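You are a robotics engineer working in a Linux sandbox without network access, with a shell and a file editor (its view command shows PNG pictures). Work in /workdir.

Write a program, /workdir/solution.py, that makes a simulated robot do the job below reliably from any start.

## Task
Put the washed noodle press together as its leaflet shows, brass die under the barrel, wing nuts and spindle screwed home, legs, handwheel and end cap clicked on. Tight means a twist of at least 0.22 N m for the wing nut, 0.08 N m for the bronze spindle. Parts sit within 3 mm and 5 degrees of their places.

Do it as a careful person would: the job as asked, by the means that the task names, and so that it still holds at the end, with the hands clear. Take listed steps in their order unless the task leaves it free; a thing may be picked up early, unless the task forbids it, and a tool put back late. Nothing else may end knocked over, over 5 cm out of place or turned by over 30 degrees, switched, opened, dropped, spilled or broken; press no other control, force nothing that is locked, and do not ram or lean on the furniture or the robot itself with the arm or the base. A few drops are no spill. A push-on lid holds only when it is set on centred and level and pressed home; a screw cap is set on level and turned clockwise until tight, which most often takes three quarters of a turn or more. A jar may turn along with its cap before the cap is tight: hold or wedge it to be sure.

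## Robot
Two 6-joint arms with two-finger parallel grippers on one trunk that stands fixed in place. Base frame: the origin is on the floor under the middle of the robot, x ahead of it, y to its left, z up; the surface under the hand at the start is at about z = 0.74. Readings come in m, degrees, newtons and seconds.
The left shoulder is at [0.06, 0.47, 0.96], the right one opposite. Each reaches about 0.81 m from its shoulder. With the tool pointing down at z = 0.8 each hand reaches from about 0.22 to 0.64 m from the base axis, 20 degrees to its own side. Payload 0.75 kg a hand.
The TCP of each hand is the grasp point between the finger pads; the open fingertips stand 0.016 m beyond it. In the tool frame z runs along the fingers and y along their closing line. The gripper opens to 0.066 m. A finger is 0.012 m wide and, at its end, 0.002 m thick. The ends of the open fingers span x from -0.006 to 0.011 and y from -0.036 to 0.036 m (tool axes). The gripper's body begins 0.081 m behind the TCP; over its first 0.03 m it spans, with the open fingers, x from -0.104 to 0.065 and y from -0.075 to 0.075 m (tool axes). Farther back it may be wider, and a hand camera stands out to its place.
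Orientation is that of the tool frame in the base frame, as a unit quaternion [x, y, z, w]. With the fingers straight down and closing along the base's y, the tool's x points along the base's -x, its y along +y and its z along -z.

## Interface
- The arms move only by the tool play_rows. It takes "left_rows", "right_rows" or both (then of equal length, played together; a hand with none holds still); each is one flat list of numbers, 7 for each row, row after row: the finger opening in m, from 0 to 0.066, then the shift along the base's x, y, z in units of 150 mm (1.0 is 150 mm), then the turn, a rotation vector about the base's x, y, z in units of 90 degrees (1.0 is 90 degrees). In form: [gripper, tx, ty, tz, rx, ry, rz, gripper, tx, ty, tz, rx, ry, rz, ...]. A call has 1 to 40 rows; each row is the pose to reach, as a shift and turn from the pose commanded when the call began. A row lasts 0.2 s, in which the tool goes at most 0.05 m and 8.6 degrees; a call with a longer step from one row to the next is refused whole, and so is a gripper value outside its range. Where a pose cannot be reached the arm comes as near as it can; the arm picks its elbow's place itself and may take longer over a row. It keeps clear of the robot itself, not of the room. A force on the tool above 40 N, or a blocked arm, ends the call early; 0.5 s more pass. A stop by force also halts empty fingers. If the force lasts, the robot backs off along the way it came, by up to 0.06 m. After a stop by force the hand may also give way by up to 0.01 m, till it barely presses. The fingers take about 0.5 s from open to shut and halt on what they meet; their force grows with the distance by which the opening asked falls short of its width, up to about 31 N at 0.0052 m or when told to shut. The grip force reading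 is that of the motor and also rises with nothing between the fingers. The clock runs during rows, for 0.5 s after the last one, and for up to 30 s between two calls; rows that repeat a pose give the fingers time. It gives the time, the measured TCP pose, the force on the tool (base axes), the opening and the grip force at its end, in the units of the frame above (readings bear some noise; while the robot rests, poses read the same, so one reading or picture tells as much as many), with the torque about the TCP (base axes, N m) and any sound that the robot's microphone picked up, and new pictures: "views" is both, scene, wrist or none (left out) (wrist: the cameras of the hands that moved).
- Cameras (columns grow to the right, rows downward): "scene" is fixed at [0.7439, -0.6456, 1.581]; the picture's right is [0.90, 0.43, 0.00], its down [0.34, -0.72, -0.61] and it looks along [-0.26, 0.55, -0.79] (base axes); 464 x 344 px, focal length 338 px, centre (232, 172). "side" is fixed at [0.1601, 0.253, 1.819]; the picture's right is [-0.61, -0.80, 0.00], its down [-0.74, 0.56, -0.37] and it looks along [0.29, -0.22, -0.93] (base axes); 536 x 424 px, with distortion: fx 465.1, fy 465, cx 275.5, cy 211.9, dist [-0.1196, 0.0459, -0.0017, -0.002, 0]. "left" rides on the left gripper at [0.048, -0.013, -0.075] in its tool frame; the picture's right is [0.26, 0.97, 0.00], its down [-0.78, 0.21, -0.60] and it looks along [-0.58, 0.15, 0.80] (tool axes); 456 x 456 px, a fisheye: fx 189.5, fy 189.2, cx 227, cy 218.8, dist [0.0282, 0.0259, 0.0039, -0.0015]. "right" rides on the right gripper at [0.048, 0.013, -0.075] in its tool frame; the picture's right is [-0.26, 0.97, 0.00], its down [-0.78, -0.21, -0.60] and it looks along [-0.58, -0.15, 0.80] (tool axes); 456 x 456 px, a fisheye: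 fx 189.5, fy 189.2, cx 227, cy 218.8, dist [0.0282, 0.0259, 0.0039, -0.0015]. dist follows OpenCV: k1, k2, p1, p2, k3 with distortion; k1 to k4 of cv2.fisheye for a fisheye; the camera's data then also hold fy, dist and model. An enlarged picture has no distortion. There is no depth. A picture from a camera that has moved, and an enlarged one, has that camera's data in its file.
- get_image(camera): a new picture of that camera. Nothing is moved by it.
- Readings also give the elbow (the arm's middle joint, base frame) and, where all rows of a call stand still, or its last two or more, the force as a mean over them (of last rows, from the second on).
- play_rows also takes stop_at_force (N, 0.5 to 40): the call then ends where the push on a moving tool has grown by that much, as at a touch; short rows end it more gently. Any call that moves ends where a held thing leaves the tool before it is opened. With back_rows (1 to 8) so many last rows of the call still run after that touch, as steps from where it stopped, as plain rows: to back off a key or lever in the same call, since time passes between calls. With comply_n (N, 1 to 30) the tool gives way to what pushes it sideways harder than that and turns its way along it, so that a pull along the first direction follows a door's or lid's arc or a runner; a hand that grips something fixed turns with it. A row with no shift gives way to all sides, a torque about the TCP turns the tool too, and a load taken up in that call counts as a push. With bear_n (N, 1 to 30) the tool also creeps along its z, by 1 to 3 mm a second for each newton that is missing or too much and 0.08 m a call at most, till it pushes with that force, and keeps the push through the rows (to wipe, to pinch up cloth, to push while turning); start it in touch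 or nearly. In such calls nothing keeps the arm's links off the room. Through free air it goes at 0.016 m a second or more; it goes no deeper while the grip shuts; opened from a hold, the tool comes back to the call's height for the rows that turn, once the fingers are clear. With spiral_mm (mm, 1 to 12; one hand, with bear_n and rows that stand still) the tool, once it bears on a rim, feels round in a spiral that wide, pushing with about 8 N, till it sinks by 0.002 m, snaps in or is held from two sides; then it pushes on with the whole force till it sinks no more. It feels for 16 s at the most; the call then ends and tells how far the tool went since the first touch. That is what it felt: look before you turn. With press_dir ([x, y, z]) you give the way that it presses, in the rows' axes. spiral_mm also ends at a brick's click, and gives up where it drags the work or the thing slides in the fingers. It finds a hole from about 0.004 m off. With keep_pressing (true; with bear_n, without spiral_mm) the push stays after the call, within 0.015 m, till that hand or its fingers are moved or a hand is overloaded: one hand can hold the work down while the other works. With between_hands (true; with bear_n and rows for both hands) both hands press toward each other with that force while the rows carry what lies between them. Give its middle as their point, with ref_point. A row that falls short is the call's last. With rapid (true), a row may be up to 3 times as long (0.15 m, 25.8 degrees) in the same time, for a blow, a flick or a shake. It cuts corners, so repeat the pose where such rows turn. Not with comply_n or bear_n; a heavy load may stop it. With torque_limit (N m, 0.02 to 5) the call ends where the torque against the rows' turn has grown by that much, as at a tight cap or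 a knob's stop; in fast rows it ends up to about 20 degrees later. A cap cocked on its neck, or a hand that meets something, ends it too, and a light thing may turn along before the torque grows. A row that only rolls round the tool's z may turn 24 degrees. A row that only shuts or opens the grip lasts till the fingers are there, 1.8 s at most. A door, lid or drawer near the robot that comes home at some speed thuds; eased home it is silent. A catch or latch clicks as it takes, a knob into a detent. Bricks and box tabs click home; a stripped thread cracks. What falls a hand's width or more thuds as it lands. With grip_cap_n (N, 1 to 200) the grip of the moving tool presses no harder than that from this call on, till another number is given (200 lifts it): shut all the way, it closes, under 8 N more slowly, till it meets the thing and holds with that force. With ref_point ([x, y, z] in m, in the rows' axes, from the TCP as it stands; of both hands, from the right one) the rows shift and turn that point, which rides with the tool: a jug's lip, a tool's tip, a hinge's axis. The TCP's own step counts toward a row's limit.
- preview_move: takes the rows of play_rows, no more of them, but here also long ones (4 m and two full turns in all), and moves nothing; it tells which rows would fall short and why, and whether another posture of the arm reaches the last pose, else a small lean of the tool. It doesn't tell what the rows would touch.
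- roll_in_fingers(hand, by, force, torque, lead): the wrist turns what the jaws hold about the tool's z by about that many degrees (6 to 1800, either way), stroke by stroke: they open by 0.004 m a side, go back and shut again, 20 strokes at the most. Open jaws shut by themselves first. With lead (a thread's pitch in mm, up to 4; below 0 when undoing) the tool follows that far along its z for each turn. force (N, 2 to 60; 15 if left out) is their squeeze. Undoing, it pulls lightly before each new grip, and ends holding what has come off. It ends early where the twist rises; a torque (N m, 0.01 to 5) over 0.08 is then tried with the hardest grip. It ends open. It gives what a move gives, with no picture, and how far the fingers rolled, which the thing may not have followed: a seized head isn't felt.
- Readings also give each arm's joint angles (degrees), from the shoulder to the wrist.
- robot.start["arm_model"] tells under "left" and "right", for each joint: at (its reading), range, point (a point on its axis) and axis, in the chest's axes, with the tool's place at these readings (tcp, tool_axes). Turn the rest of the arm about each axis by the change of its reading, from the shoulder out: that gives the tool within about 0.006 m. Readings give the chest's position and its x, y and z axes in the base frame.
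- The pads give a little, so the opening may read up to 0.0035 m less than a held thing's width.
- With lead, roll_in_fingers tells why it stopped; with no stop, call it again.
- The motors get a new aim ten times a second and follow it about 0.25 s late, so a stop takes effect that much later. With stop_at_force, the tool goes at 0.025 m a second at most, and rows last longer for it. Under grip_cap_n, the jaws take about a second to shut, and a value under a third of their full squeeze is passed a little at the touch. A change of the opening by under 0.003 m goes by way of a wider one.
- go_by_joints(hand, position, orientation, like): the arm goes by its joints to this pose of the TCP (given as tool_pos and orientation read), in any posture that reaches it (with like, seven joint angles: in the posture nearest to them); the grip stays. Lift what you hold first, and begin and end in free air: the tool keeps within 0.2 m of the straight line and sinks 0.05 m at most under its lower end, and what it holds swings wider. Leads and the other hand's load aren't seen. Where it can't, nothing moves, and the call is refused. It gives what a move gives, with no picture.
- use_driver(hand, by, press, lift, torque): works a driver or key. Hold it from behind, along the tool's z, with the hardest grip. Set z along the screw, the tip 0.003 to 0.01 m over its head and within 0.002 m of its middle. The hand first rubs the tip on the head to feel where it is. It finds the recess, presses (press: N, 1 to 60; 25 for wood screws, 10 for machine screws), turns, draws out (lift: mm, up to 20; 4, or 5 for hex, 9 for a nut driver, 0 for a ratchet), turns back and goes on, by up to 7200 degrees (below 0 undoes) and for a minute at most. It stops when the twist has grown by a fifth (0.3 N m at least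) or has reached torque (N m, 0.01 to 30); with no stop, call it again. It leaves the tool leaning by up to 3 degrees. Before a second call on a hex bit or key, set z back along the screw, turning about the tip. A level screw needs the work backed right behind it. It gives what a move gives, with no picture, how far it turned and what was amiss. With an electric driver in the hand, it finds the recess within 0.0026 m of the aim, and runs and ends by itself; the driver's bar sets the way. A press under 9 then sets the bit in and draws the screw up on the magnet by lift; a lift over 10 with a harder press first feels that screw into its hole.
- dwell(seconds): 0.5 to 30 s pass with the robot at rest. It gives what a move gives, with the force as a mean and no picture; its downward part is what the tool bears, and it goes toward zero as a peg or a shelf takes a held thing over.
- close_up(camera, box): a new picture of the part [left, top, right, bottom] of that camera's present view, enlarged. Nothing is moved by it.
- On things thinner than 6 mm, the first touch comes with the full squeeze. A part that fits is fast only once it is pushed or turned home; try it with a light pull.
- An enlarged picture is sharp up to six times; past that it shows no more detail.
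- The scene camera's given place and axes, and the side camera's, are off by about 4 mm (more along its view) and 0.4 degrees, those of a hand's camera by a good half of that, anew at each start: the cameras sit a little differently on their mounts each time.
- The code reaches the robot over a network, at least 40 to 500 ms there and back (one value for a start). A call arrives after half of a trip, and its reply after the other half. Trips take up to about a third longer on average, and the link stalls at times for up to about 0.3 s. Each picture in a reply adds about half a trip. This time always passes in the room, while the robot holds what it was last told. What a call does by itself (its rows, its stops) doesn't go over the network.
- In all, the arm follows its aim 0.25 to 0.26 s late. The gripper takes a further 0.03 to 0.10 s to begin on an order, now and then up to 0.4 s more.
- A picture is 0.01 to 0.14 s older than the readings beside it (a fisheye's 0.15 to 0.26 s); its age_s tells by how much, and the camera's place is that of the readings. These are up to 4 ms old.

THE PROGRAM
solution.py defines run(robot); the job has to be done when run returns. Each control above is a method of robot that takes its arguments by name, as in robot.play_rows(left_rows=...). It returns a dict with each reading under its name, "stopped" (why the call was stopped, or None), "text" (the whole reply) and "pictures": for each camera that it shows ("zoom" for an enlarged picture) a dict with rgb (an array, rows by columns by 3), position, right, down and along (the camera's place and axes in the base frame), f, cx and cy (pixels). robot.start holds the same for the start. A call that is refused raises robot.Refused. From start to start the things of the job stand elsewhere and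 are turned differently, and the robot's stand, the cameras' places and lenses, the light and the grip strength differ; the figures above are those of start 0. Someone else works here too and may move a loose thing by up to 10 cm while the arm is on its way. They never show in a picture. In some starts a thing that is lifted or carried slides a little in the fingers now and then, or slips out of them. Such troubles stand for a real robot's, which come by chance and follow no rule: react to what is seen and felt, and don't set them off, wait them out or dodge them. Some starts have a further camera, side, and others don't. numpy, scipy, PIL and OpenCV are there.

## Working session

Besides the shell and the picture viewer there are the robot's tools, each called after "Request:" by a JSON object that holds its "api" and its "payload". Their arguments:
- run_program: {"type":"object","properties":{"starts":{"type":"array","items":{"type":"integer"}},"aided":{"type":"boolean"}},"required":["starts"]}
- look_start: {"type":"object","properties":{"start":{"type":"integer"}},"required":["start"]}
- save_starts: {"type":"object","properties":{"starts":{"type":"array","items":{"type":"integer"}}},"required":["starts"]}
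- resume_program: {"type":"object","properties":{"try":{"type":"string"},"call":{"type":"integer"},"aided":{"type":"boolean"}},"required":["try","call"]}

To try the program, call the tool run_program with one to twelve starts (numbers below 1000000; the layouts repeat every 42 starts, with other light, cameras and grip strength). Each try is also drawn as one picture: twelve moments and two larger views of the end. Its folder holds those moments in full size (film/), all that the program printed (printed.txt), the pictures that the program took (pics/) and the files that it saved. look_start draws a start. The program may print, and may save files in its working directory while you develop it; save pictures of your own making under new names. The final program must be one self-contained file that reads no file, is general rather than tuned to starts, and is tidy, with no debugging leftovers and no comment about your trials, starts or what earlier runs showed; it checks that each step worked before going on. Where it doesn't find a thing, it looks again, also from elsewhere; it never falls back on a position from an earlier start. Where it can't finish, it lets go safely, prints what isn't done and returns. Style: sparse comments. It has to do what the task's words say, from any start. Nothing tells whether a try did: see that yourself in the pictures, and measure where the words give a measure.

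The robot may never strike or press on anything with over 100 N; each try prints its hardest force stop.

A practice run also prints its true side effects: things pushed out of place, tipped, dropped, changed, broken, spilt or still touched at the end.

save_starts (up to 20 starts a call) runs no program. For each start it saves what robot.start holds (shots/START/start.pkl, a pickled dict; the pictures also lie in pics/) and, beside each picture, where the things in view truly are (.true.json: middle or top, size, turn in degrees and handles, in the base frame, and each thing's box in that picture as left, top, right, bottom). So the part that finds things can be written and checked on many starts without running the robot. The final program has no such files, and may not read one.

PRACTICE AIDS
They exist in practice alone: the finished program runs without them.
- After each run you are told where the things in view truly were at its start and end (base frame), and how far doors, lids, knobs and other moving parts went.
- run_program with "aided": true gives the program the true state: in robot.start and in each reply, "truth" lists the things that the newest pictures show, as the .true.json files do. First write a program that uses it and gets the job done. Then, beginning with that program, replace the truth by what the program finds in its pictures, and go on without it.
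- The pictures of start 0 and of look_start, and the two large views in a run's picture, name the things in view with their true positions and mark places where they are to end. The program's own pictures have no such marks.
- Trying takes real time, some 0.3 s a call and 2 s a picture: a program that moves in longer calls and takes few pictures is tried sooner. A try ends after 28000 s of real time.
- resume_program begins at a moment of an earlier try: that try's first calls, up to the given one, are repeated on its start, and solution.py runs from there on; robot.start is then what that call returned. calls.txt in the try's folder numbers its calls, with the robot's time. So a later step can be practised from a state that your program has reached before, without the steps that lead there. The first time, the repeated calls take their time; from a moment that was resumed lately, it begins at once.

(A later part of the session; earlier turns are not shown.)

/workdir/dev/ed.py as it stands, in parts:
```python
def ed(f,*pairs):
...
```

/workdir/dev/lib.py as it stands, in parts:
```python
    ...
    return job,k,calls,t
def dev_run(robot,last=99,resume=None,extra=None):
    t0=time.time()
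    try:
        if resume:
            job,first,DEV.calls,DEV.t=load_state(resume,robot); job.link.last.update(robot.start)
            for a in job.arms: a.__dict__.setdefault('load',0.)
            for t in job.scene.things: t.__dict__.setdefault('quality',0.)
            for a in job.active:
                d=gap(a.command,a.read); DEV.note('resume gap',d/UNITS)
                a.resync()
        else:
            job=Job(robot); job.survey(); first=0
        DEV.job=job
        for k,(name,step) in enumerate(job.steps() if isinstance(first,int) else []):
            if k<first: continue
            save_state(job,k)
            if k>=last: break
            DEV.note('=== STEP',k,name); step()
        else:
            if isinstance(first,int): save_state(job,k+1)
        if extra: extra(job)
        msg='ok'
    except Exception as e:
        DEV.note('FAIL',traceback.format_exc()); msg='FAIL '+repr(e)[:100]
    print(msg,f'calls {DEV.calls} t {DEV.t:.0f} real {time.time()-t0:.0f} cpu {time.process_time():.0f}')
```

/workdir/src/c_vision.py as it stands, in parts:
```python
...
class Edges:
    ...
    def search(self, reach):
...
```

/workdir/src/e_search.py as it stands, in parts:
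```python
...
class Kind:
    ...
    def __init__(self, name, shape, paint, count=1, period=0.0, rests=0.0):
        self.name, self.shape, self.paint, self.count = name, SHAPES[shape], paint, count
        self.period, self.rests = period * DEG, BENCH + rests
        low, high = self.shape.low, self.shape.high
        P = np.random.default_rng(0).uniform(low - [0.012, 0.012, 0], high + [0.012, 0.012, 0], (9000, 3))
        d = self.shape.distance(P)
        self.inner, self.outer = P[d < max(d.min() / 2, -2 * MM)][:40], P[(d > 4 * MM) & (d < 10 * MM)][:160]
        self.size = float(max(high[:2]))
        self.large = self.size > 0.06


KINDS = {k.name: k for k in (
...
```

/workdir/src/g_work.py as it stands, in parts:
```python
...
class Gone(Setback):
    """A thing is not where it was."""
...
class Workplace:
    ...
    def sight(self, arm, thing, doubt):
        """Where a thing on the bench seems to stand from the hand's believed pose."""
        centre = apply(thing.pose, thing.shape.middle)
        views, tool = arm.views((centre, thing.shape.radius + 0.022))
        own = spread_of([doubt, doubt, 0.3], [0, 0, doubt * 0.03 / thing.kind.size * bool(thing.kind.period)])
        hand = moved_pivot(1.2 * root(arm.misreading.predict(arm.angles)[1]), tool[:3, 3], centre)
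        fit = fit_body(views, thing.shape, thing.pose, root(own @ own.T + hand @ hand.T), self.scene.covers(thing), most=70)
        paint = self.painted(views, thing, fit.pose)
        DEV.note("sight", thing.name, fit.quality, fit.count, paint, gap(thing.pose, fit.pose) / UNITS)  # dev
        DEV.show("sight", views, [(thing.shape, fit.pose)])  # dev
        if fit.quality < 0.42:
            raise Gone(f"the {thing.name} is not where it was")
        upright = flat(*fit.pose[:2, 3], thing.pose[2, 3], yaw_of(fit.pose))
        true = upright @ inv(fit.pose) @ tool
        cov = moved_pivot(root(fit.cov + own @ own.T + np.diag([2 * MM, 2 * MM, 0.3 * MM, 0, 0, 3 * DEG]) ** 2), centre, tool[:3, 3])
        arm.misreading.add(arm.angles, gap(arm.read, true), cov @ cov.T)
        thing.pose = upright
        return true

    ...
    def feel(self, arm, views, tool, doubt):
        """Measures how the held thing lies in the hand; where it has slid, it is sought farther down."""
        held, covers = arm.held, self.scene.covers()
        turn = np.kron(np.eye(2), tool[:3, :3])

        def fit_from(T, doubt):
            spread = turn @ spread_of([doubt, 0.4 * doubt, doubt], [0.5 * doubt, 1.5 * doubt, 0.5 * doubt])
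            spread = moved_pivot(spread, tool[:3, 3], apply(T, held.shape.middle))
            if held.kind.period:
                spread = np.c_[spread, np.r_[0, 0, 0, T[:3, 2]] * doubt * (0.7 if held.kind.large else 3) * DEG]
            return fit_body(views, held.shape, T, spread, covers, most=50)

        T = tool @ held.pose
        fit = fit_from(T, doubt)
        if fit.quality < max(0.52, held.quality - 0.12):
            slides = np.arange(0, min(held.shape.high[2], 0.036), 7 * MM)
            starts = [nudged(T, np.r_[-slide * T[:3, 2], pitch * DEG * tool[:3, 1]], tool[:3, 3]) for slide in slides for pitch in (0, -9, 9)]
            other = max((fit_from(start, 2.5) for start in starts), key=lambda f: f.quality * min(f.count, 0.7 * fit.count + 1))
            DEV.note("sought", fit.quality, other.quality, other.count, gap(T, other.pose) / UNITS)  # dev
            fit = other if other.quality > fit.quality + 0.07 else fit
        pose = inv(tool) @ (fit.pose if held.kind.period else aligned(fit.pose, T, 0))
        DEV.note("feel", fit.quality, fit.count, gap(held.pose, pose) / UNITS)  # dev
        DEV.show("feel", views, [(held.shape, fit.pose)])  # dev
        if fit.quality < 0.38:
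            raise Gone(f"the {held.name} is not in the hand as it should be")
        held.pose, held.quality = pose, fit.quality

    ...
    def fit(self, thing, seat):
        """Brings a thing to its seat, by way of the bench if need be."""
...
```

```bash
cd /workdir; cat src/f_plan.py; cat dev/ed.py dev/lg.py dev/s8.py
```

```text
# ---------------------------------------------------------------- room to move

FAR = 0.03
LEAST_ROOM, LEAST_MARGIN = 3 * MM, 3 * MM
CLUTTER_HEIGHT = 0.05


class Thing:
    def __init__(self, kind, pose, shape=None):
        self.kind, self.pose, self.shape = kind, pose, shape or kind.shape
        self.name = kind.name if kind else ""
        self.fitted, self.quality = False, 0.0

    @property
    def body(self):
        return self.shape, self.pose


class Scene:
    """The known things, and a map of where anything else stands."""

    def __init__(self):
        self.things = []
        self.apart = np.full(Sheet.SIZE, 1.0, np.float32)
        self.height = np.full(Sheet.SIZE, CLUTTER_HEIGHT, np.float32)
        self.bare = np.zeros(Sheet.SIZE, np.float32)

    def named(self, name):
        return [t for t in self.things if t.name == name]

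    def covers(self, but=None):
        return [(t.shape, t.pose, -0.12 * MM) for t in self.things if t is not but]

    def map_clutter(self, sheets):
        seen = np.any([s.weight > 0 for s in sheets], 0)
        bench = np.any([(s.weight > 0) & (paint_match(s.tones.astype(np.float32), "bench") > 0.4) for s in sheets], 0)
        x, y, _ = np.moveaxis(grid(*(Sheet.CORNER[k] + np.arange(Sheet.SIZE[k]) * MM for k in (0, 1)), 0.0), -1, 0)
        own = np.zeros(Sheet.SIZE, bool)
        for thing in self.things:
            near = np.hypot(x - thing.pose[0, 3], y - thing.pose[1, 3]) < thing.shape.radius + FAR
            P = apply(inv(thing.pose), np.c_[x[near], y[near], 0 * x[near] + thing.pose[2, 3] + 4 * MM])
            own[near] |= thing.shape.distance(P) < 0.016
        odd = cv2.morphologyEx((seen & ~bench & ~own).astype(np.uint8), cv2.MORPH_OPEN, np.ones((5, 5)))
        self.bare = cv2.distanceTransform(((seen | own) & (odd == 0)).astype(np.uint8), cv2.DIST_L2, 3) * MM
        odd = cv2.morphologyEx(odd * (x > WORK_AREA[0, 0] + 0.01), cv2.MORPH_CLOSE, np.ones((13, 13)))
        depth = cv2.distanceTransform(odd, cv2.DIST_L2, 3) * MM
        odd[(y < -0.3) & (x < 0.66) & (depth < 0.025)] = 0
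        self.apart = cv2.distanceTransform(1 - odd, cv2.DIST_L2, 3) * MM
        self.height = np.clip(1.8 * depth * ((x > 0.62) & (np.abs(y) < 0.33)), CLUTTER_HEIGHT, 0.25)

    def lookup(self, table, P):
        at = np.clip(((P[..., :2] - Sheet.CORNER) / MM).astype(int), 0, np.array(Sheet.SIZE) - 1)
        return table[at[..., 0], at[..., 1]]

    def distances(self, P, target=None, bonus=0.0):
        """How far points lie from everything, up to FAR; from the middle of the target, bonus is added."""
        z = P[:, 2] - BENCH
        d = np.minimum(z, FAR)
        d = np.minimum(d, np.maximum(P[:, 0] - 0.19, z - 0.11))
        low = np.nonzero((z < CLUTTER_HEIGHT + FAR) | (P[:, 0] > 0.62))[0]
        above = z[low] - self.lookup(self.height, P[low])
        d[low] = np.minimum(d[low], np.hypot(self.lookup(self.apart, P[low]), np.maximum(above, 0)))
        x, y = P[:, 0].copy(), P[:, 1].copy()
        for thing in self.things:
            centre, span = apply(thing.pose, thing.shape.middle), np.abs(thing.pose[:3, :3]) @ (thing.shape.high - thing.shape.middle) + FAR
            near = np.nonzero((z < centre[2] + span[2] - BENCH) & (np.abs(x - centre[0]) < span[0]) & (np.abs(y - centre[1]) < span[1]))[0]
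            if len(near):
                local = apply(inv(thing.pose), P[near])
                spared = bonus[near % len(bonus)] * (np.hypot(*local[:, :2].T) < 0.043) if thing is target else 0
                d[near] = np.minimum(d[near], thing.shape.distance(local) + spared)
        return d

    def room(self, arm, poses, width, load=None, target=None, close=True):
        """The least room round the hand, forearm and load (shape, pose in the hand) at each tool pose."""
        poses = np.asarray(poses).reshape(-1, 4, 4)
        if len(poses) > 100:
            return np.concatenate([self.room(arm, part, width, load, target, close) for part in np.array_split(poses, len(poses) // 50)])
        P, allowed, pads = hand_skin(arm.hand, width)
        if load:
            P = np.vstack([P, apply(load[1], load[0].hull)])
        P = np.concatenate([P @ np.swapaxes(poses[:, :3, :3], 1, 2) + poses[:, None, :3, 3], arm.forearm(poses)], 1)
        allowed, bonus = (np.pad(a * close, (0, P.shape[1] - len(a))) for a in (allowed, pads * 7 * MM))
        d = self.distances(P.reshape(-1, 3), target, bonus).reshape(P.shape[:2])
        return np.where(d > -0.7 * MM, d + allowed, d).min(1, initial=FAR)


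def route(scene, arm, goal, width, load=None):
    """Joint angles, one set to a row, that take the arm clear of everything to the true pose goal."""
    start = arm.true_of(arm.read)
    poses = [start, goal]
    for end in (start, goal):
        inward = unit((arm.shoulder - end[:3, 3]) * [1, 1, 0])
        backward = unit(-end[:3, 2] * [1, 1, 0] + 0.05 * inward)
        moves = [UP * up + inward * back for up, back in ((0.04, 0), (0.1, 0), (0.07, 0.05), (0.16, 0.04), (0.1, 0.13), (0.22, 0.13))]
        moves += [-0.05 * end[:3, 2], -0.11 * end[:3, 2], 0.06 * backward + 0.015 * UP, 0.11 * backward + 0.04 * UP]
        poses += [shifted(end, d) for d in moves]
        poses += [frame(arm.shoulder - inward * out + UP * up, tool_turn(np.arctan2(-inward[1], -inward[0]), 25 * DEG))
                  for out, up in ((0.4, 0.05), (0.42, 0.16))]
    poses = np.array(poses)
    poses = poses[(arm.margin(poses) > 0) | (np.arange(len(poses)) < 2)]
    nodes = arm.true_joints(poses)
    nodes[0], nodes[1] = arm.angles, arm.joints(arm.read_of(goal))
    ends = scene.room(arm, poses[:2], width, load, close=False)
    offsets = [gap(arm.rough_pose(nodes[k]), poses[k]) for k in (0, 1)]
    scale = np.array([0.55, 0.55, 0.4, 0.2, 0.22, 0.17])

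    def length(a, b):
        return norm((nodes[a] - nodes[b]) * scale)

    def leg(a, b):
        count = int(length(a, b) / 0.012) + 2
        qs = nodes[a] + np.linspace(0, 1, count)[:, None] * (nodes[b] - nodes[a])
        away = np.linalg.norm((qs[:, None] - nodes[:2]) * scale, axis=-1)
        tools = arm.rough_pose(qs)
        tools[:, :3, 3] += np.exp(-away / 0.08) @ np.array(offsets)[:, :3]
        room = scene.room(arm, tools, width, load, close=False)
        needed = np.minimum(0.026, (np.minimum(ends, 0.012) - 2.5 * MM + 0.16 * np.maximum(away - 0.04, 0)).min(1))
        return qs, room, float((room - needed).min())

    for slack in (0, 4 * MM, 9 * MM):
        queue, done = [(length(0, 1), 0.0, [0], [])], set()
        while queue:
            _, cost, path, legs = heapq.heappop(queue)
            if path[-1] in done:
                continue
            if len(path) > 1:
                qs, room, spare = leg(*path[-2:])
                if spare < -slack:
                    continue
                legs = legs + [(qs, room)]
            if path[-1] == 1:
                return paced(legs, scale)
            done.add(path[-1])
            for n in set(range(len(nodes))) - done:
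                total = cost + length(path[-1], n) + 0.02
                heapq.heappush(queue, (total + length(n, 1), total, path + [n], legs))
    raise Setback(f"the {arm.hand} arm has no clear way")


def paced(legs, scale):
    """Rows along the legs: slow where room is short, at corners and at both ends."""
    rows = []
    for qs, room in legs:
        total = norm((qs[-1] - qs[0]) * scale) + 1e-6
        room = cv2.erode(room.astype(np.float32), np.ones((5, 1))).ravel()
        gone = 0.0
        while gone < total:
            pace = np.interp(np.interp(gone / total, np.linspace(0, 1, len(room)), room), [0.008, FAR], [0.007, 0.034])
            gone = min(total, gone + min(pace, 0.008 + 0.7 * gone, 0.003 + 0.45 * (total - gone)))
            rows.append(qs[0] + (qs[-1] - qs[0]) * gone / total)
    return rows


# ---------------------------------------------------------------- grasps

class Grasp:
    """The tool's pose in a part's frame, the part's width there, and the squeeze."""

    def __init__(self, pose, width, force, cost, play=22):
        self.pose, self.width, self.force, self.cost = pose, width * MM, force, cost
        self.opening = min(OPEN, self.width + play * MM)
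        self.release = min(OPEN, self.width + 10 * MM)


# Height of the lowest fingertip corner, depth of the part's axis on the pads, width (all mm) and squeeze (N).
PINCHES = {"leg": (32, 2, 22, 200), "table": (9.5, 10, 50.3, 200), "seal": (0, 11, 58.7, 9), "barrel": (40, 3, 58.3, 200),
           "piston": (60, 8, 18, 200), "lid": (7.5, 9, 58.3, 200), "yoke": (2, 8, 36, 200), "wing nut": (1.5, 10, 18, 200),
           "spindle": (33, 8, 29.7, 200), "handwheel": (10.7, 10, 27.9, 200), "end cap": (2, 9, 22, 200),
           "brass die": (10.5, 10, 44, 200), "black die": (6, 9, 44, 200), "white die": (6, 9, 44, 200)}


def pinch(tip, depth, tilt, azimuth=0.0, x=0.0):
    R = tool_turn(azimuth, tilt)
    z = tip + (16 - depth) * np.cos(tilt) + 4.5 * abs(np.sin(tilt))
    return frame((np.array([x, 0, z]) - R @ [2.5, 0, depth]) * MM, R)


def grasps_for(name):
    grasps = []
    for tilt in np.arange(-20, 66, 5) * DEG:
        cost = ((tilt - 22 * DEG) / (25 * DEG)) ** 2
        if name == "dish":
            for side in (-1, 1):
                wall = frame((0, side * 35.5 * MM, 13 * MM), about(0, -side * 19 * DEG))
                grasps.append(Grasp(wall @ pinch(0, 9, tilt), 3, 200, cost, 17))
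            continue
        tip, depth, width, force = PINCHES[name]
        if name == "table":
            grasps += [Grasp(pinch(tip, depth, tilt, a * DEG), width, force, cost) for a in range(0, 180, 10)]
        elif name == "yoke":
            grasps += [Grasp(pinch(tip, depth, tilt, 0, x), width, force, cost + (x / 12) ** 2, 30) for x in (0, -12, -24)]
        else:
            grasps.append(Grasp(pinch(tip, depth, tilt), width, force, cost))
            if name == "barrel":
                grasps.append(Grasp(pinch(52, 8, tilt), width, force, cost + 0.5))
            if name == "wing nut":
                grasps.append(Grasp(pinch(4, 9, tilt, np.pi / 2), 37.6, 15, cost + 1.5, 18))
    return grasps


def turns_of(scene, period, target):
    """The turns of a part that a grasp may go by, with their costs. A yoke gripped askew swings flat to the pads."""
    turns = np.arange(0, 2 * np.pi - 1e-6, period or 10 * DEG)
    skew = [0.0]
    if target and target.name == "yoke" and not target.fitted:
        for side in (-1, 1):
            for angle in side * DEG * np.array([10, 20, 30]):
                if not fits(scene, target, spin(target.pose, angle), 5 * MM):
                    break
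                skew.append(angle)
    return (turns[:, None] + skew).ravel(), np.tile((np.array(skew) / (9 * DEG)) ** 2, len(turns))


def rate(scene, arm, grasps, place, period, target=None, rise=0.0):
    """For each grasp the least cost of working at the part's pose place, and the part's pose turned to suit."""
    turns, extra = turns_of(scene, period, target)
    turned = place @ np.array([flat(0, 0, 0, a) for a in turns])
    tools = turned[None] @ np.array([g.pose for g in grasps])[:, None]
    raised = tools.copy()
    raised[..., 2, 3] += rise
    margin = np.minimum(arm.margin(tools), arm.margin(raised))
    q = arm.true_joints(tools)
    costs = (np.maximum(0.045 - margin, 0) / 0.02) ** 2 + (q[..., 3] / 1.1) ** 2 + (q[..., 5] / 2.0) ** 2 + 0.03 / np.maximum(margin, 1e-4) + extra
    costs[margin < LEAST_MARGIN] = np.inf
    widths = np.array([g.opening if target else g.release for g in grasps])
    for width in set(widths):
        test = np.isfinite(costs) & (widths == width)[:, None]
        if test.any():
            room = np.minimum(scene.room(arm, tools[test], width, target=target), scene.room(arm, (tools[test] + raised[test]) / 2, width, target=target))
            costs[test] += np.where(room < LEAST_ROOM, np.inf, (np.maximum(0.016 - room, 0) / 0.005) ** 2 + 0.01 / np.maximum(room - 2 * MM, 1e-4))
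    return costs.min(1), turned[costs.argmin(1)]


def standoff(scene, arm, aim, width, target):
    """The shift from a grasp to a pose in free air along a straight way, and the least room on that way."""
    back, lengths, choices = -aim[:3, 2], np.arange(0.005, 0.16, 0.005), []
    for k, way in enumerate(unit([UP, UP + back, back, back * [1, 1, 0] + 0.4 * UP])):
        poses = np.array([shifted(aim, way * d) for d in lengths])
        tight = np.minimum.accumulate(scene.room(arm, poses, width, target=target))
        loose = scene.room(arm, poses, width, close=False)
        merit = 2 * np.minimum(tight, 0.011) + np.minimum(loose, 0.015) - 0.05 * lengths - 0.0004 * k
        barred = (lengths < 0.03) | (arm.margin(poses) < 0)
        best = (merit - barred).argmax()
        choices.append((merit[best] - barred[best], way * lengths[best], min(tight[best], loose[best]) - barred[best]))
    return max(choices, key=lambda c: c[0])[1:]


class Plan:
    """One arm takes a part, turned as source, with a grasp and sets it down at goal."""

    def __init__(self, cost, arm, grasp, source, goal):
        self.cost, self.arm, self.grasp, self.source, self.goal = cost, arm, grasp, source, goal
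        self.resting = False


def best_plan(scene, arms, grasps, thing, takes, puts):
    """The cheapest plan in which the open hand also has a way to the thing and away from it."""
    plans = [Plan(cost, arm, grasp, source, goal) for arm, (take, sources), (put, goals) in zip(arms, takes, puts)
             for cost, grasp, source, goal in zip(take + put + [g.cost for g in grasps], grasps, sources, goals)]
    plans.sort(key=lambda p: p.cost)
    best = Plan(np.inf, None, None, None, None)
    for plan in plans[:12]:
        if plan.cost >= best.cost:
            break
        for there, turned, width in ((thing, plan.source, plan.grasp.opening), (Thing(thing.kind, plan.goal), plan.goal, plan.grasp.release)):
            scene.things.append(there)
            room = standoff(scene, plan.arm, turned @ plan.grasp.pose, width, there)[1]
            scene.things.remove(there)
            plan.cost += np.inf if room < 2 * MM else (max(0.007 - room, 0) / 0.002) ** 2
        best = min(best, plan, key=lambda p: p.cost)
    return best


def rests_for(scene, thing):
    """Free places on the bench that both arms reach, roomiest first."""
    P = grid(np.arange(0.3, 0.62, 0.01), np.arange(-0.3, 0.4, 0.01), BENCH).reshape(-1, 3)
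    room = scene.lookup(scene.bare, P)
    for other in scene.things:
        for z in (4 * MM, 12 * MM):
            room = np.minimum(room, other.shape.distance(apply(inv(other.pose), P + UP * z)))
    room = room - min(thing.shape.high[:2])
    merit, places = np.minimum(room, 0.06) - 0.15 * np.hypot(P[:, 0] - 0.33, P[:, 1]), []
    merit[room < 0.011] = -np.inf
    while len(places) < (6 if thing.kind.large else 10) and np.isfinite(merit.max()):
        places.append(P[merit.argmax()])
        merit[np.linalg.norm(P - places[-1], axis=1) < 0.04] = -np.inf
    rests = [flat(*p, a) for p in places for a in (np.arange(0, np.pi, 20 * DEG) if thing.kind.period else [0])]
    return [T for T in rests if not thing.kind.large or fits(scene, thing, T, 0.011)]


def fits(scene, thing, T, room):
    """Whether the thing would stand free on the bench at T."""
    foot = apply(T, thing.shape.hull[thing.shape.hull[:, 2] < 0.02] * [1, 1, 0] + UP * 6 * MM)
    lows = [other.shape.distance(apply(inv(other.pose), foot)).min() for other in scene.things if other is not thing]
    return min(lows) > room and scene.lookup(scene.bare, foot).min() > room - 3 * MM


def plan_move(scene, arms, thing, goal, rise, goal_period=None):
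    """The plan that takes the thing to its goal; or, where that is much better, first to a rest on the bench."""
    grasps, period = grasps_for(thing.name), thing.kind.period
    takes = [rate(scene, arm, grasps, thing.pose, period, thing, 0.03) for arm in arms]
    scene.things.remove(thing)
    try:
        puts = [rate(scene, arm, grasps, goal, period if goal_period is None else goal_period, None, rise) for arm in arms]
        plan = best_plan(scene, arms, grasps, thing, takes, puts)
        floor = min(take.min() for take, _ in takes) + min((put + [g.cost for g in grasps]).min() for put, _ in puts)
        detour = 9.0
        for rest in rests_for(scene, thing) if plan.cost > floor + detour else []:
            stand_in = Thing(thing.kind, rest)
            scene.things.append(stand_in)
            there = [rate(scene, arm, grasps, rest, period, stand_in, 0.03) for arm in arms]
            scene.things.remove(stand_in)
            if min((a + b).min() for (a, _), (b, _) in zip(takes, there)) + min((a + b).min() for (a, _), (b, _) in zip(there, puts)) + detour - 3 > plan.cost:
                continue
            first, second = best_plan(scene, arms, grasps, thing, takes, there), best_plan(scene, arms, grasps, stand_in, there, puts)
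            first.cost += second.cost + detour - 3
            first.resting = True
            plan = min(plan, first, key=lambda p: p.cost)
    finally:
        scene.things.append(thing)
    if not np.isfinite(plan.cost):
        raise Setback(f"no hand can take the {thing.name} to its place")
    return plan
def ed(f,*pairs):
    p='/workdir/src/'+f if not f.startswith('/') else f; s=open(p).read()
    for a,b in zip(pairs[::2],pairs[1::2]):
        if isinstance(a,tuple):
            i=s.index(a[0]); j=s.index(a[1],i+1) if a[1] else len(s); s=s[:i]+b+s[j:]
        else:
            assert s.count(a)==1,(s.count(a),a); s=s.replace(a,b)
    open(p,'w').write(s)
import sys,re
# compact log view: lg.py run [from_step [to_step]]
L=open(f'/workdir/runs/{sys.argv[1]}/log.txt').read().split('\n'); a=int(sys.argv[2]) if len(sys.argv)>2 else -1; b=int(sys.argv[3]) if len(sys.argv)>3 else 99
st=-1; buf=''
for l in L:
    m=re.search(r'=== STEP (\d+)',l)
    if m: st=int(m[1])
    if not a<=st<=b or re.search(r' (locate|feel|host|STATE|found|sought|above|load) ',l): continue
    w=l.split()
    if len(w)>2 and w[2]=='stroke': buf=f'{w[0]} S{float(w[3]):.0f} w{float(w[5]):.0f}/{float(w[6]):.0f} m{w[9]} '+' '.join(w[10:]); continue
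    if len(w)>2 and w[2]=='watch' and buf: buf+=f' q{w[3]} '+' '.join(w[5:8]); continue
    if len(w)>2 and w[2] in('gain','turned') and buf: print(buf,w[2][0],*w[3:5]); buf=''; continue
    print(l[:170])
from lib import *
os.chdir('/workdir/dev/fake')
for s in sys.argv[1].split(','):
    job=load_state(f'state_f{s}.pkl')[0]; sc=job.scene; out=[]; t0=time.time()
    legs=sorted([job.at(x,y,16) for x,y in PEGS],key=lambda T:-min(norm(T[:3,3]-a.shoulder) for a in job.arms))
    L=[('leg',T,16,None) for T in legs]+[(n,job.at(x,y,z),c,p) for n,x,y,z,c,p in (('dish',0,0,16,4,None),('table',0,0,76,11,None),('seal',0,0,84,10,None),('brass die',0,0,84,10,None),('barrel',0,0,89,13,None),('piston',0,0,102,57,None),('lid',0,0,152,26,None),('yoke',0,0,184,26,None),('wing nut',58,0,207,3,0),('wing nut',-58,0,207,3,0),('spindle',0,0,198,0,None),('handwheel',0,0,226,29,None),('end cap',0,0,243,12,None),('black die',-40,-85,16,5,None),('white die',40,-85,16,5,None))]
    for n,goal,c,per in L:
        if not job.loose(n): out.append(n+' none'); continue
        th=min(job.loose(n),key=lambda t:norm(t.pose[:3,3]-job.arms[0].shoulder)); txt=n[:5]+':'
        for _ in range(3):
            try: p=plan_move(sc,job.arms,th,goal,c*MM+HOVER,per)
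            except Setback: txt+='XXXX(%.0f,%.0f)'%tuple(min(norm((T[:3,3]-a.shoulder)[:2]) for a in job.arms)*100 for T in(th.pose,goal)); th.pose=goal; break
            txt+=f'{p.arm.hand[0]}{180-lean_of(p.grasp.pose)/DEG:.0f}/{p.cost:.0f}'+'>'*p.resting; th.pose=p.goal
            if not p.resting: break
        th.fitted=True; out.append(txt)
        if n=='spindle': th.pose=job.at(0,0,178)
        if n=='wing nut': th.pose=shifted(th.pose,-.009*UP)
    print(s,f'({time.time()-t0:.0f}s)',[round(norm((job.at(0,0,0)[:3,3]-a.shoulder)[:2]),2) for a in job.arms],round(yaw_of(job.base.pose)/DEG),' '.join(out),flush=True)
```

```bash
cd /workdir/dev; cat > /tmp/e1.py <<'E'
from ed import ed
ed('g_work.py',
'if fit.quality < 0.42:','if fit.quality < thing.kind.faintest:',
'if fit.quality < 0.38:\n            raise Gone(f"the {held','if fit.quality < held.kind.faintest - 0.04:\n            raise Gone(f"the {held')
ed('e_search.py','        self.large = self.size > 0.06\n','        self.large = self.size > 0.06\n        self.faintest = 0.3 if paint == "steel" else 0.42\n')
ed('/workdir/dev/lib.py','def dev_run(robot,last=99,resume=None,extra=None):','def dev_run(robot,last=99,resume=None,extra=None,skip=()):',
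"            if k<first: continue\n","            if k<first or k in skip: continue\n")
E
PYTHONPATH=. python3 /tmp/e1.py; cd ..; cat > solution.py <<'E'
import sys; sys.path.insert(0,'/workdir/dev')
from lib import *
def run(robot):
    dev_run(robot,last=99,resume='/workdir/runs/016_start15/state_12.pkl',skip=(12,13))
E
ls -lt --time-style=full-iso runs | head -30; free -m
```

```text
total 204
drwxr-xr-x 5 agent agent 4096 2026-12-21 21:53:14.086832845 +0000 025_start15
drwxr-xr-x 5 agent agent 4096 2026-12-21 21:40:55.086866032 +0000 024_start15
drwxr-xr-x 5 agent agent 4096 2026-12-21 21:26:17.822905429 +0000 023_start15
drwxr-xr-x 5 agent agent 4096 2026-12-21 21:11:19.222945785 +0000 022_start15
drwxr-xr-x 5 agent agent 4096 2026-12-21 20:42:11.624416350 +0000 021_start15
drwxr-xr-x 5 agent agent 4096 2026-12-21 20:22:53.552468357 +0000 020_start15
drwxr-xr-x 5 agent agent 4096 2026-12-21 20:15:01.452489559 +0000 019_start15
drwxr-xr-x 5 agent agent 4096 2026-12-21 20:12:10.944497216 +0000 018_start15
drwxr-xr-x 5 agent agent 4096 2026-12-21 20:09:38.664504055 +0000 017_start15
drwxr-xr-x 5 agent agent 4096 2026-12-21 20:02:40.132522851 +0000 016_start15
drwxr-xr-x 5 agent agent 4096 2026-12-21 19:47:00.540565047 +0000 015_start15
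drwxr-xr-x 5 agent agent 4096 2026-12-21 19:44:21.644572183 +0000 015_start3
drwxr-xr-x 5 agent agent 4096 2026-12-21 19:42:49.108576338 +0000 015_start0
drwxr-xr-x 5 agent agent 4096 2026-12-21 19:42:38.708576805 +0000 015_start17
drwxr-xr-x 5 agent agent 4096 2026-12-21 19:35:53.272595013 +0000 015_start18
drwxr-xr-x 5 agent agent 4096 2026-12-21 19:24:36.520625405 +0000 014_start0
drwxr-xr-x 5 agent agent 4096 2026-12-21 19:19:48.788638327 +0000 014_start15
drwxr-xr-x 5 agent agent 4096 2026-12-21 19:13:12.080656143 +0000 014_start18
drwxr-xr-x 5 agent agent 4096 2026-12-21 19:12:58.160656768 +0000 014_start7
drwxr-xr-x 5 agent agent 4096 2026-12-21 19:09:49.368665246 +0000 014_start17
drwxr-xr-x 5 agent agent 4096 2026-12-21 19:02:22.504685314 +0000 013_start5
drwxr-xr-x 5 agent agent 4096 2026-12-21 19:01:17.188688248 +0000 013_start15
drwxr-xr-x 5 agent agent 4096 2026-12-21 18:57:17.288699021 +0000 013_start0
drwxr-xr-x 4 agent agent 4096 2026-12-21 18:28:10.072777487 +0000 012_start3
drwxr-xr-x 4 agent agent 4096 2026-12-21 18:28:07.152777618 +0000 012_start5
drwxr-xr-x 4 agent agent 4096 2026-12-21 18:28:06.972777626 +0000 012_start7
drwxr-xr-x 4 agent agent 4096 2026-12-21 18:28:06.956777627 +0000 012_start17
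drwxr-xr-x 4 agent agent 4096 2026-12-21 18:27:41.620778765 +0000 012_start0
drwxr-xr-x 4 agent agent 4096 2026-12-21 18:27:39.244778871 +0000 012_start9
               total        used        free      shared  buff/cache   available
Mem:            3987         287        3723          13         200        3699
Swap:              0           0           0
```

Request:
{"api": "resume_program", "payload": {"try": "016_start15", "call": 450}}

```text
start 15: the program ran to its end; ended at 1331 s after 270 calls; force stops 0; side effects: np tip is still touched; picture: runs/026_start15/film.png
truly, at the start (base frame, m): green press base middle [0.469, 0.113, 0.756], turned -94.0 degrees; white catch dish middle [0.347, 0.425, 0.754], turned -103.0 degrees; press table middle [0.57, 0.36, 0.807], turned -91.0 degrees; brass die middle [0.292, 0.081, 0.749], turned -92.0 degrees; black die middle [0.327, -0.153, 0.749], turned -159.0 degrees; white die middle [0.303, -0.058, 0.749], turned 63.0 degrees; orange seal middle [0.32, 0.159, 0.752], turned -90.0 degrees; steel barrel middle [0.343, 0.296, 0.775], turned -106.0 degrees; cream piston middle [0.442, -0.154, 0.778], turned -88.0 degrees; blue barrel lid middle [0.502, -0.069, 0.748], turned 13.0 degrees; green yoke middle [0.611, -0.132, 0.747], turned -87.0 degrees; steel leg middle [0.443, 0.438, 0.775], turned -57.0 degrees; steel leg middle [0.48, 0.313, 0.775], turned -88.0 degrees; steel leg middle [0.457, 0.374, 0.775], turned 135.0 degrees; steel leg middle [0.438, 0.323, 0.775], turned 37.0 degrees; wing nut middle [0.312, -0.286, 0.749], turned -117.0 degrees
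truly, at the end (base frame, m): green press base middle [0.469, 0.113, 0.756], turned -94.0 degrees; white catch dish middle [0.501, 0.11, 0.77], turned 152.0 degrees; press table middle [0.499, 0.111, 0.883], turned -95.0 degrees; black die middle [0.327, -0.153, 0.749], turned -159.0 degrees; white die middle [0.303, -0.058, 0.749], turned 63.0 degrees; orange seal middle [0.499, 0.111, 0.826], turned -85.0 degrees; steel barrel middle [0.499, 0.11, 0.864], turned -80.0 degrees; blue barrel lid middle [0.499, 0.11, 0.901], turned -2.0 degrees; green yoke middle [0.5, 0.111, 0.931], turned -95.0 degrees; steel leg middle [0.469, 0.193, 0.792], turned -82.0 degrees; steel leg middle [0.541, 0.188, 0.792], turned 121.0 degrees; steel leg middle [0.458, 0.033, 0.792], turned -28.0 degrees; wing nut middle [0.312, -0.286, 0.749], turned -117.0 degrees; wing nut middle [0.381, -0.041, 0.749], turned 55.0 degrees; bronze spindle middle [0.5, 0.111, 0.959], turned 46.0 degrees; red handwheel middle [0.5, 0.111, 0.978], turned 20.0 degrees
FAIL Setback("the press can't be made out from here") calls 720 t 1331 real 727 cpu 23
```

```bash
cd /workdir; cut -c1-190 runs/026_start15/log.txt | grep -v -E ' (locate|STATE|above|load) ' | head -150
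```

```text
450 713s resume gap [-0.5 0.5 -43.5 -2.7 2.6 0.2]
451 714s === STEP 14 spindle
451 714s PLAN spindle right 7.66 False tilt 55.00 [0.498 0.110]
455 730s sight spindle 0.76 103 0.93 [-0.3 -1.5 1.2 0.6 -0.4 0.1]
458 734s sight spindle 0.62 127 0.76 [-0.8 0.1 0.8 -0.4 -0.1 -0.0]
459 735s at grasp [0.4 -0.2 -0.4 0.2 -0.0 0.1]
460 737s width 28.40 32.70
463 740s feel 0.62 102 [0.3 -0.1 0.1 -0.2 0.6 0.3]
468 753s feel 0.87 60 [-0.4 -0.1 0.5 0.1 0.1 -0.2]
468 753s host 0.71 196 [0.1 -0.1 -0.1]
468 753s hover [0.3 -1.4 -18.0 0.2 0.2 -0.6]
472 756s feel 0.88 61 [0.0 -0.0 -0.0 0.0 0.1 -0.0]
472 756s host 0.70 195 [0.1 -0.1 -0.0]
472 756s hover [-0.9 -0.3 -15.8 0.3 0.2 -0.2]
474 760s lowered 0.00 [0.6 1.1 5.0 0.6 -0.6 0.1]
475 762s seek 1.20 [0.1 0.8 0.5 0.1 -0.1 0.1] [-14.1, -19.6, 1.5]
476 764s seek 1.59 [-0.8 0.4 0.8 0.1 -0.3 0.1] [12.8, 18.4, -1.4]
477 765s seek 1.90 [-0.8 -0.3 0.8 0.1 -0.3 0.3] [-0.9, -1.1, 3.2]
478 766s seek 2.16 [1.0 1.6 0.6 -0.1 0.2 0.1] [-14.2, -20.0, 0.4]
479 768s lowered -1.50 [0.1 0.6 5.2 0.3 -0.2 -0.1]
481 773s lowered -3.00 [0.6 1.0 5.0 0.7 -0.3 -0.3]
481 773s inside 5.01
484 774s feel 0.80 78 [0.3 -0.2 -0.5 0.1 0.7 -0.2]
484 774s host 0.67 218 [-0.0 0.1 0.1]
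484 774s seen at [0.4 1.0 5.4 0.1 -0.0 -0.5]
489 780s inspect spindle 0.77 121 [0.4 1.0 5.0 -0.2 0.2 0.0]
489 780s SWING left 27.50 146.70
494 796s watch 0.65 132 [0.5 -0.2 18.5] 55.93
498 800s watch 0.70 139 [0.3 -0.0 19.0] 55.93
502 805s watch 0.69 143 [0.2 -0.6 19.2] 55.93
506 812s watch 0.69 144 [-0.0 0.6 19.5] 55.93
508 819s stroke 146.57 w 28.80 28.80 twist 0.06 0.00 [-0.0 -0.1 -1.0]
512 832s stroke 146.48 w 29.20 29.20 twist 0.05 -0.02 [-0.8 -0.6 -1.5]
517 840s watch 0.75 133 [0.0 0.7 16.2] 55.93
517 840s turned 0.81
519 848s stroke 146.57 w 29.00 28.90 twist 0.04 -0.05 [-0.0 -0.8 1.4]
523 862s stroke 146.32 w 28.90 28.90 twist 0.03 -0.03 [-0.0 0.4 -1.9]
528 870s watch 0.73 125 [-0.1 0.7 13.0] 55.93
528 870s turned 1.63
530 877s stroke 146.48 w 29.00 29.00 twist -0.00 -0.06 [-0.2 -0.8 1.6]
534 890s stroke 146.29 w 29.20 29.20 twist 0.05 -0.01 [0.0 0.6 -1.3]
539 898s watch 0.70 121 [-0.2 1.1 9.7] 55.93
539 898s turned 2.44
541 905s stroke 146.19 w 29.20 29.20 twist 0.02 -0.04 [0.5 -0.9 1.5]
545 918s stroke 146.34 w 29.60 29.60 twist 0.04 0.00 [0.3 0.1 -1.5]
550 926s watch 0.71 119 [0.1 0.6 6.3] 55.93
550 926s turned 3.25
552 933s stroke 146.27 w 29.00 29.00 twist 0.02 -0.05 [-0.1 -0.4 1.6]
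556 947s stroke 145.60 w 29.60 29.60 twist 0.07 -0.22 [0.4 1.4 -0.9]
561 954s watch 0.70 123 [-0.4 0.2 3.7] 55.93
561 954s turned 4.06
563 962s stroke 145.45 w 29.00 29.50 twist 0.04 -0.24 [0.7 1.6 1.5]
567 975s stroke 145.46 w 29.00 29.50 twist 0.04 -0.22 [0.9 1.3 1.0]
572 983s watch 0.71 119 [-0.2 1.1 3.7] 55.93
572 983s turned 4.87
574 990s stroke 145.72 w 29.00 29.50 twist 0.02 -0.19 [0.8 1.3 0.9]
578 1004s stroke 145.67 w 29.10 29.20 twist -0.02 -0.21 [0.9 1.3 0.6]
583 1012s watch 0.69 119 [-0.4 0.9 3.8] 55.93
583 1012s turned 5.68
585 1020s stroke 145.47 w 29.10 29.50 twist 0.04 -0.22 [0.9 0.8 0.8]
589 1033s stroke 145.49 w 29.10 29.80 twist 0.02 -0.25 [1.0 0.8 1.0]
594 1041s watch 0.70 120 [-0.4 0.6 3.8] 55.93
594 1041s turned 6.49
596 1049s stroke 145.57 w 29.10 29.00 twist -0.02 -0.22 [0.6 0.2 1.0]
600 1062s stroke 145.61 w 29.00 29.40 twist 0.03 -0.25 [1.4 1.9 0.6]
605 1070s watch 0.70 121 [-0.5 0.4 3.8] 55.93
605 1070s turned 7.30
607 1078s stroke 145.62 w 29.30 29.70 twist 0.03 -0.23 [1.1 0.9 0.6]
611 1091s stroke 145.59 w 29.00 29.50 twist 0.04 -0.22 [1.2 1.5 0.7]
616 1099s watch 0.69 119 [-0.5 0.6 3.8] 55.93
616 1099s turned 8.11
618 1107s stroke 145.70 w 29.40 29.30 twist 0.02 -0.23 [1.0 0.9 1.1]
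622 1120s stroke 145.43 w 29.00 29.20 twist 0.02 -0.25 [0.8 0.7 1.0]
627 1128s watch 0.69 119 [-0.4 0.9 3.7] 55.93
627 1128s turned 8.92
629 1136s stroke 145.51 w 29.00 29.50 twist 0.07 -0.22 [0.7 0.8 1.0]
633 1149s stroke 145.55 w 28.80 29.50 twist 0.03 -0.27 [0.7 0.4 0.8]
638 1157s watch 0.69 117 [-0.4 0.9 3.8] 55.93
638 1157s turned 9.72
640 1164s stroke 145.34 w 29.10 29.40 twist 0.04 -0.27 [1.1 1.4 1.0]
644 1178s stroke 145.72 w 28.80 29.50 twist 0.09 -0.22 [0.5 0.2 0.7]
649 1186s watch 0.69 122 [-0.4 0.2 3.7] 55.93
649 1186s turned 10.53
651 1194s stroke 145.79 w 29.10 29.60 twist 0.05 -0.21 [0.4 0.0 0.5]
655 1207s stroke 145.68 w 29.00 29.10 twist 0.00 -0.20 [1.1 1.4 0.8]
660 1215s watch 0.70 118 [-0.5 0.9 3.8] 55.93
660 1215s turned 11.34
662 1222s stroke 145.69 w 29.10 29.50 twist 0.02 -0.23 [0.6 0.1 0.8]
666 1236s stroke 145.78 w 28.90 29.60 twist 0.02 -0.22 [0.4 0.4 1.2]
671 1244s watch 0.70 120 [-0.3 0.8 3.7] 55.93
671 1244s turned 12.15
672 1247s === STEP 15 handwheel
672 1247s PLAN handwheel right 12.28 False tilt 55.00 [0.498 0.110]
676 1263s sight handwheel 0.69 198 0.39 [-2.4 0.2 0.5 -0.0 0.0 -0.0]
679 1266s sight handwheel 0.57 153 0.10 [0.2 0.2 0.3 0.5 0.2 0.0]
680 1268s at grasp [-0.7 -0.5 -1.5 -0.2 0.2 -0.1]
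681 1270s width 26.60 32.90
684 1273s feel 0.63 155 [-0.2 0.0 0.1 -0.2 -1.1 0.3]
688 1283s feel 0.78 103 [0.6 0.1 0.6 0.1 1.3 -0.1]
688 1283s host 0.69 57 [-0.1 0.2 -0.1]
688 1283s hover [1.6 0.2 -45.1 0.9 -0.6 -0.8]
692 1286s feel 0.78 103 [0.1 0.0 -0.0 0.0 0.1 -0.0]
692 1286s host 0.70 58 [-0.1 0.3 -0.1]
692 1286s hover [1.2 0.3 -38.7 0.3 0.1 -0.1]
696 1293s lowered 23.00 [-0.4 -0.0 22.1 -0.2 -0.1 0.0]
697 1295s   >> heard: snap
697 1295s lowered -1.50 [0.4 0.2 3.7 0.6 -0.3 -0.0]
697 1295s clicked True [0.4 0.2 3.7 0.6 -0.3 -0.0]
697 1295s inside 3.72
700 1296s feel 0.70 138 [-0.3 -0.1 -0.4 0.2 0.3 -0.2]
700 1296s host 0.70 25 [0.1 0.5 -0.1]
700 1296s seen at [0.0 0.6 4.0 0.2 -0.4 0.3]
705 1302s inspect handwheel 0.70 181 [0.1 0.7 4.5 0.6 -0.7 0.0]
705 1302s === STEP 16 end cap
705 1302s PLAN end cap right 23.87 False tilt 55.00 [0.498 0.110]
708 1313s sight end cap 0.50 90 0.86 [-2.5 1.2 0.5 0.2 -0.1 0.0]
711 1317s sight end cap 0.49 80 0.59 [0.7 -0.2 0.1 0.0 0.9 0.1]
712 1318s at grasp [-0.9 0.8 0.8 0.0 -0.3 0.0]
713 1320s width 20.40 33.50
716 1323s feel 0.57 53 [-1.4 -0.9 1.6 0.3 -0.8 -0.4]
720 1331s feel 0.62 47 [-0.2 0.5 0.2 -0.3 -0.4 0.4]
720 1331s FAIL Traceback (most recent call last):
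  File "/workdir/dev/lib.py", line 66, in dev_run
    DEV.note('=== STEP',k,name); step()
                                 ~~~~^^
  File "/workdir/src/i_job.py", line 34, in <lambda>
    return name, lambda: self.fit(self.loose(name)[0], Seat(self.at(x, y, z), entries, self.part(host), **options))
                         ~~~~~~~~^^^^^^^^^^^^^^^^^^^^^^^^^^^^^^^^^^^^^^^^^^^^^^^^^^^^^^^^^^^^^^^^^^^^^^^^^^^^^^^^^^
  File "/workdir/src/g_work.py", line 433, in fit
    thing = self.let_go(plan.arm, plan.grasp, self.put(plan, Seat(plan.goal) if plan.resting else seat))
                                              ~~~~~~~~^^^^^^^^^^^^^^^^^^^^^^^^^^^^^^^^^^^^^^^^^^^^^^^^^
  File "/workdir/src/g_work.py", line 382, in put
    tool = self.measure(arm, seat, 0.7 if k else 1.5)
  File "/workdir/src/g_work.py", line 300, in measure
    raise Setback("the press can't be made out from here")
lib.Setback: the press can't be made out from here
```

View /workdir/runs/026_start15/film.png

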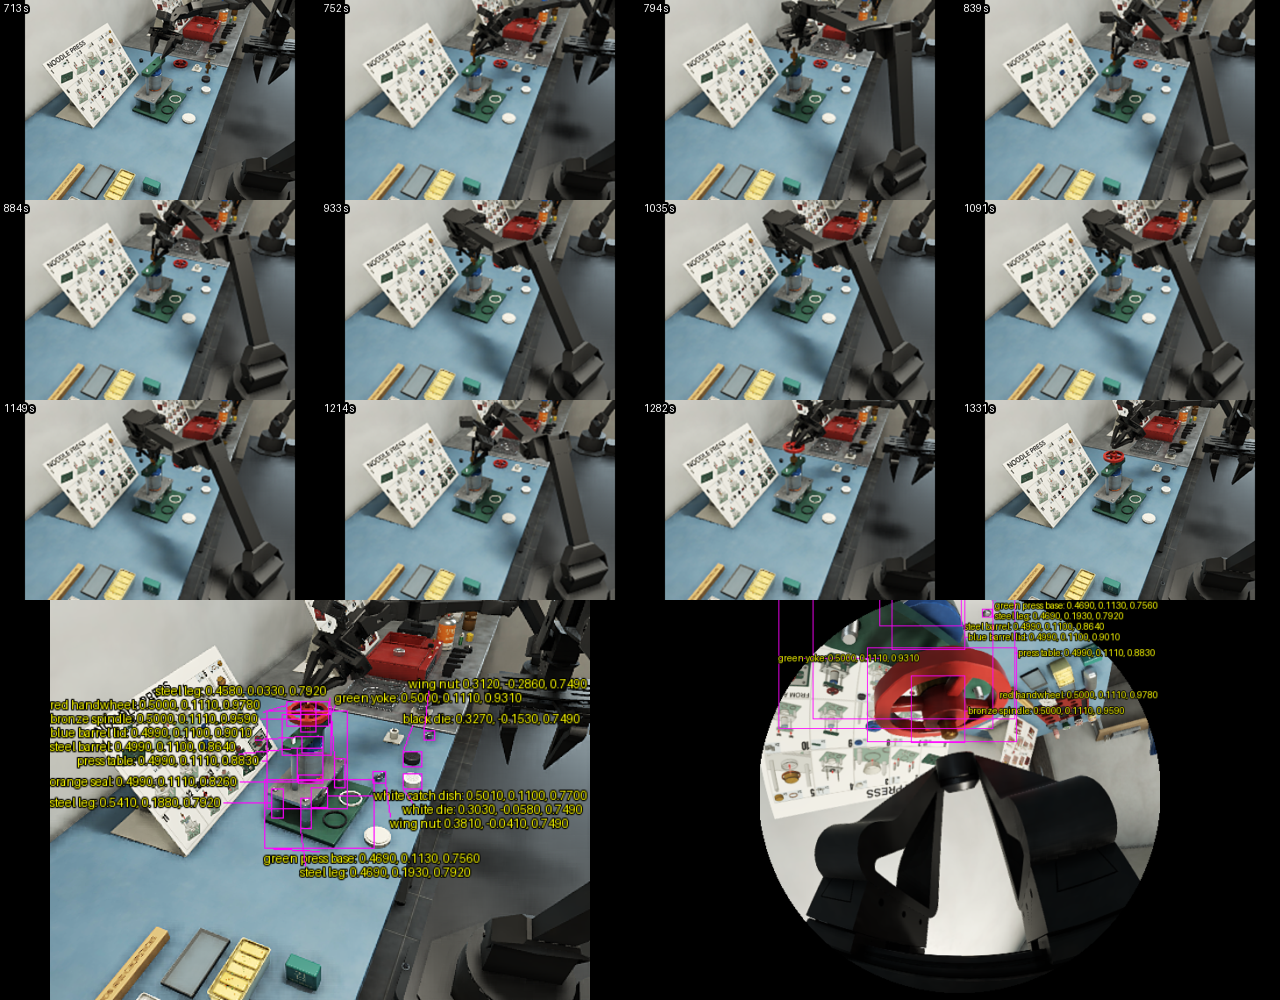

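```bash
cd /workdir; python3 - <<'E'
import glob,re,collections
D=collections.defaultdict(list)
for f in sorted(glob.glob('runs/01[3-6]*/log.txt')+glob.glob('runs/02*/log.txt')):
    name=None
    for l in open(f):
        m=re.search(r'PLAN (.*) (left|right) (\S+) (True|False)',l)
        if m: name=m[1]+('_rest' if m[4]=='True' else ''); rec={'r':f[5:8]+'/'+f.split('start')[1].split('/')[0]}; D[name].append(rec)
        m=re.search(r' inside (\S+)',l)
        if m: rec['in']=m[1]
        m=re.search(r'seen at \[(.*)\]',l)
        if m: v=list(map(float,m[1].split())); rec['seen']=f'{(v[0]**2+v[1]**2)**.5:.1f} z{v[2]:.1f} a{(v[3]**2+v[4]**2)**.5:.1f}'
        m=re.search(r'inspect .* (\S+) \d+ \[(.*)\]',l)
        if m: v=list(map(float,m[2].split())); rec['insp']=f'q{m[1]} {(v[0]**2+v[1]**2)**.5:.1f} z{v[2]:.1f} a{(v[3]**2+v[4]**2)**.5:.1f}'
for k,v in D.items():
    print(k)
    v=[r for r in v if 'seen' in r]
    for r in v[-9:]: print('   ',' | '.join(r.values()))
E
grep locate runs/026_start15/log.txt | tail -8
```

```text
leg
    015/17 | True | 0.6 z-0.1 a0.9 | q0.62 0.9 z1.9 a0.4
    015/17 | True | 0.2 z-0.7 a0.8 | q0.67 0.2 z0.1 a0.4
    015/17 | True | 0.7 z0.4 a0.4 | q0.59 0.7 z2.1 a1.0
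    015/17 | True | 0.9 z0.3 a0.5 | q0.46 1.1 z0.9 a0.4
    015/18 | True | 0.1 z0.1 a0.8 | q0.62 1.0 z1.0 a0.8
    015/3 | True | 0.5 z0.4 a0.7 | q0.71 0.3 z1.1 a0.5
    015/3 | True | 0.5 z-0.2 a0.1 | q0.57 0.2 z0.0 a0.8
    015/3 | True | 1.1 z0.4 a0.7 | q0.58 1.0 z1.3 a0.9
    015/3 | True | 0.4 z0.1 a0.4 | q0.63 0.6 z1.7 a1.1
dish
    015/0 | True | 1.0 z0.9 a0.6 | q0.71 1.1 z0.3 a0.4
    015/15 | True | 1.3 z1.6 a1.6 | q0.72 1.3 z1.2 a1.1
    015/17 | True | 1.1 z1.4 a0.6 | q0.72 1.1 z1.2 a0.6
    015/3 | True | 0.9 z1.4 a1.0 | q0.73 0.7 z0.8 a0.7
table
    015/0 | True | 1.8 z-0.2 a0.9 | q0.69 1.1 z-0.3 a0.2
    015/15 | True | 1.3 z0.0 a0.4 | q0.61 1.4 z-0.3 a0.2
    015/3 | True | 0.9 z0.3 a0.2 | q0.71 1.4 z0.2 a0.0
leg_rest
    015/0 | True | 0.5 z1.8 a0.8
    015/17 | True | 1.3 z1.0 a0.9
    015/3 | True | 0.7 z1.0 a0.4
seal
    015/0 | True | 0.2 z0.3 a1.4 | q0.77 0.1 z0.2 a0.4
    015/15 | True | 0.8 z-1.4 a1.5 | q0.74 0.6 z-1.0 a4.9
    015/3 | False | 0.8 z3.4 a1.8 | q0.83 0.8 z0.0 a0.6
brass die
    015/15 | True | 0.4 z2.2 a0.8 | q0.72 0.9 z-0.4 a1.6
barrel
    015/15 | True | 1.1 z-0.2 a1.1 | q0.70 1.0 z-1.0 a1.3
piston
    015/15 | True | 2.4 z1.9 a0.7 | q0.63 2.4 z1.0 a2.5
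lid
    015/15 | True | 0.7 z1.6 a0.3 | q0.75 0.9 z0.8 a0.6
yoke_rest
yoke
    015/15 | False | 4.4 z21.8 a2.1 | q0.71 2.4 z8.7 a14.4
    016/15 | -0.45 | 0.2 z0.6 a0.6 | q0.79 0.7 z-0.1 a0.6
wing nut_rest
    024/15 | -0.85 | 1.3 z-1.0 a0.9
    025/15 | -0.58 | 0.7 z-1.1 a0.8
wing nut
    024/15 | 2.05 | 0.4 z2.3 a0.4 | q0.50 0.8 z2.1 a0.9
    025/15 | 2.29 | 0.4 z2.4 a1.2 | q0.44 1.2 z2.4 a3.6
spindle
    026/15 | 5.01 | 1.1 z5.4 a0.1 | q0.77 1.1 z5.0 a0.3
handwheel
    026/15 | 3.72 | 0.6 z4.0 a0.4 | q0.70 0.7 z4.5 a0.9
end cap
649 1186s locate 0.64 775 [0.1 -0.1 0.0 0.1 -0.1 0.1]
660 1215s locate 0.60 789 [-0.1 0.0 -0.1 0.1 -0.0 0.1]
671 1244s locate 0.61 769 [-0.2 -0.0 -0.1 0.1 -0.0 0.1]
688 1283s locate 0.65 557 [-0.7 -0.8 0.4 0.0 0.0 0.8]
692 1286s locate 0.63 576 [-0.4 -0.4 0.1 -0.0 -0.0 0.4]
700 1296s locate 0.67 609 [-0.6 0.3 -0.0 0.1 -0.0 0.6]
705 1302s locate 0.64 356 [-0.1 0.1 0.3 0.1 -0.1 -0.1]
720 1331s locate 0.32 723 [0.1 -0.6 -0.0 0.0 0.2 -0.0]
```

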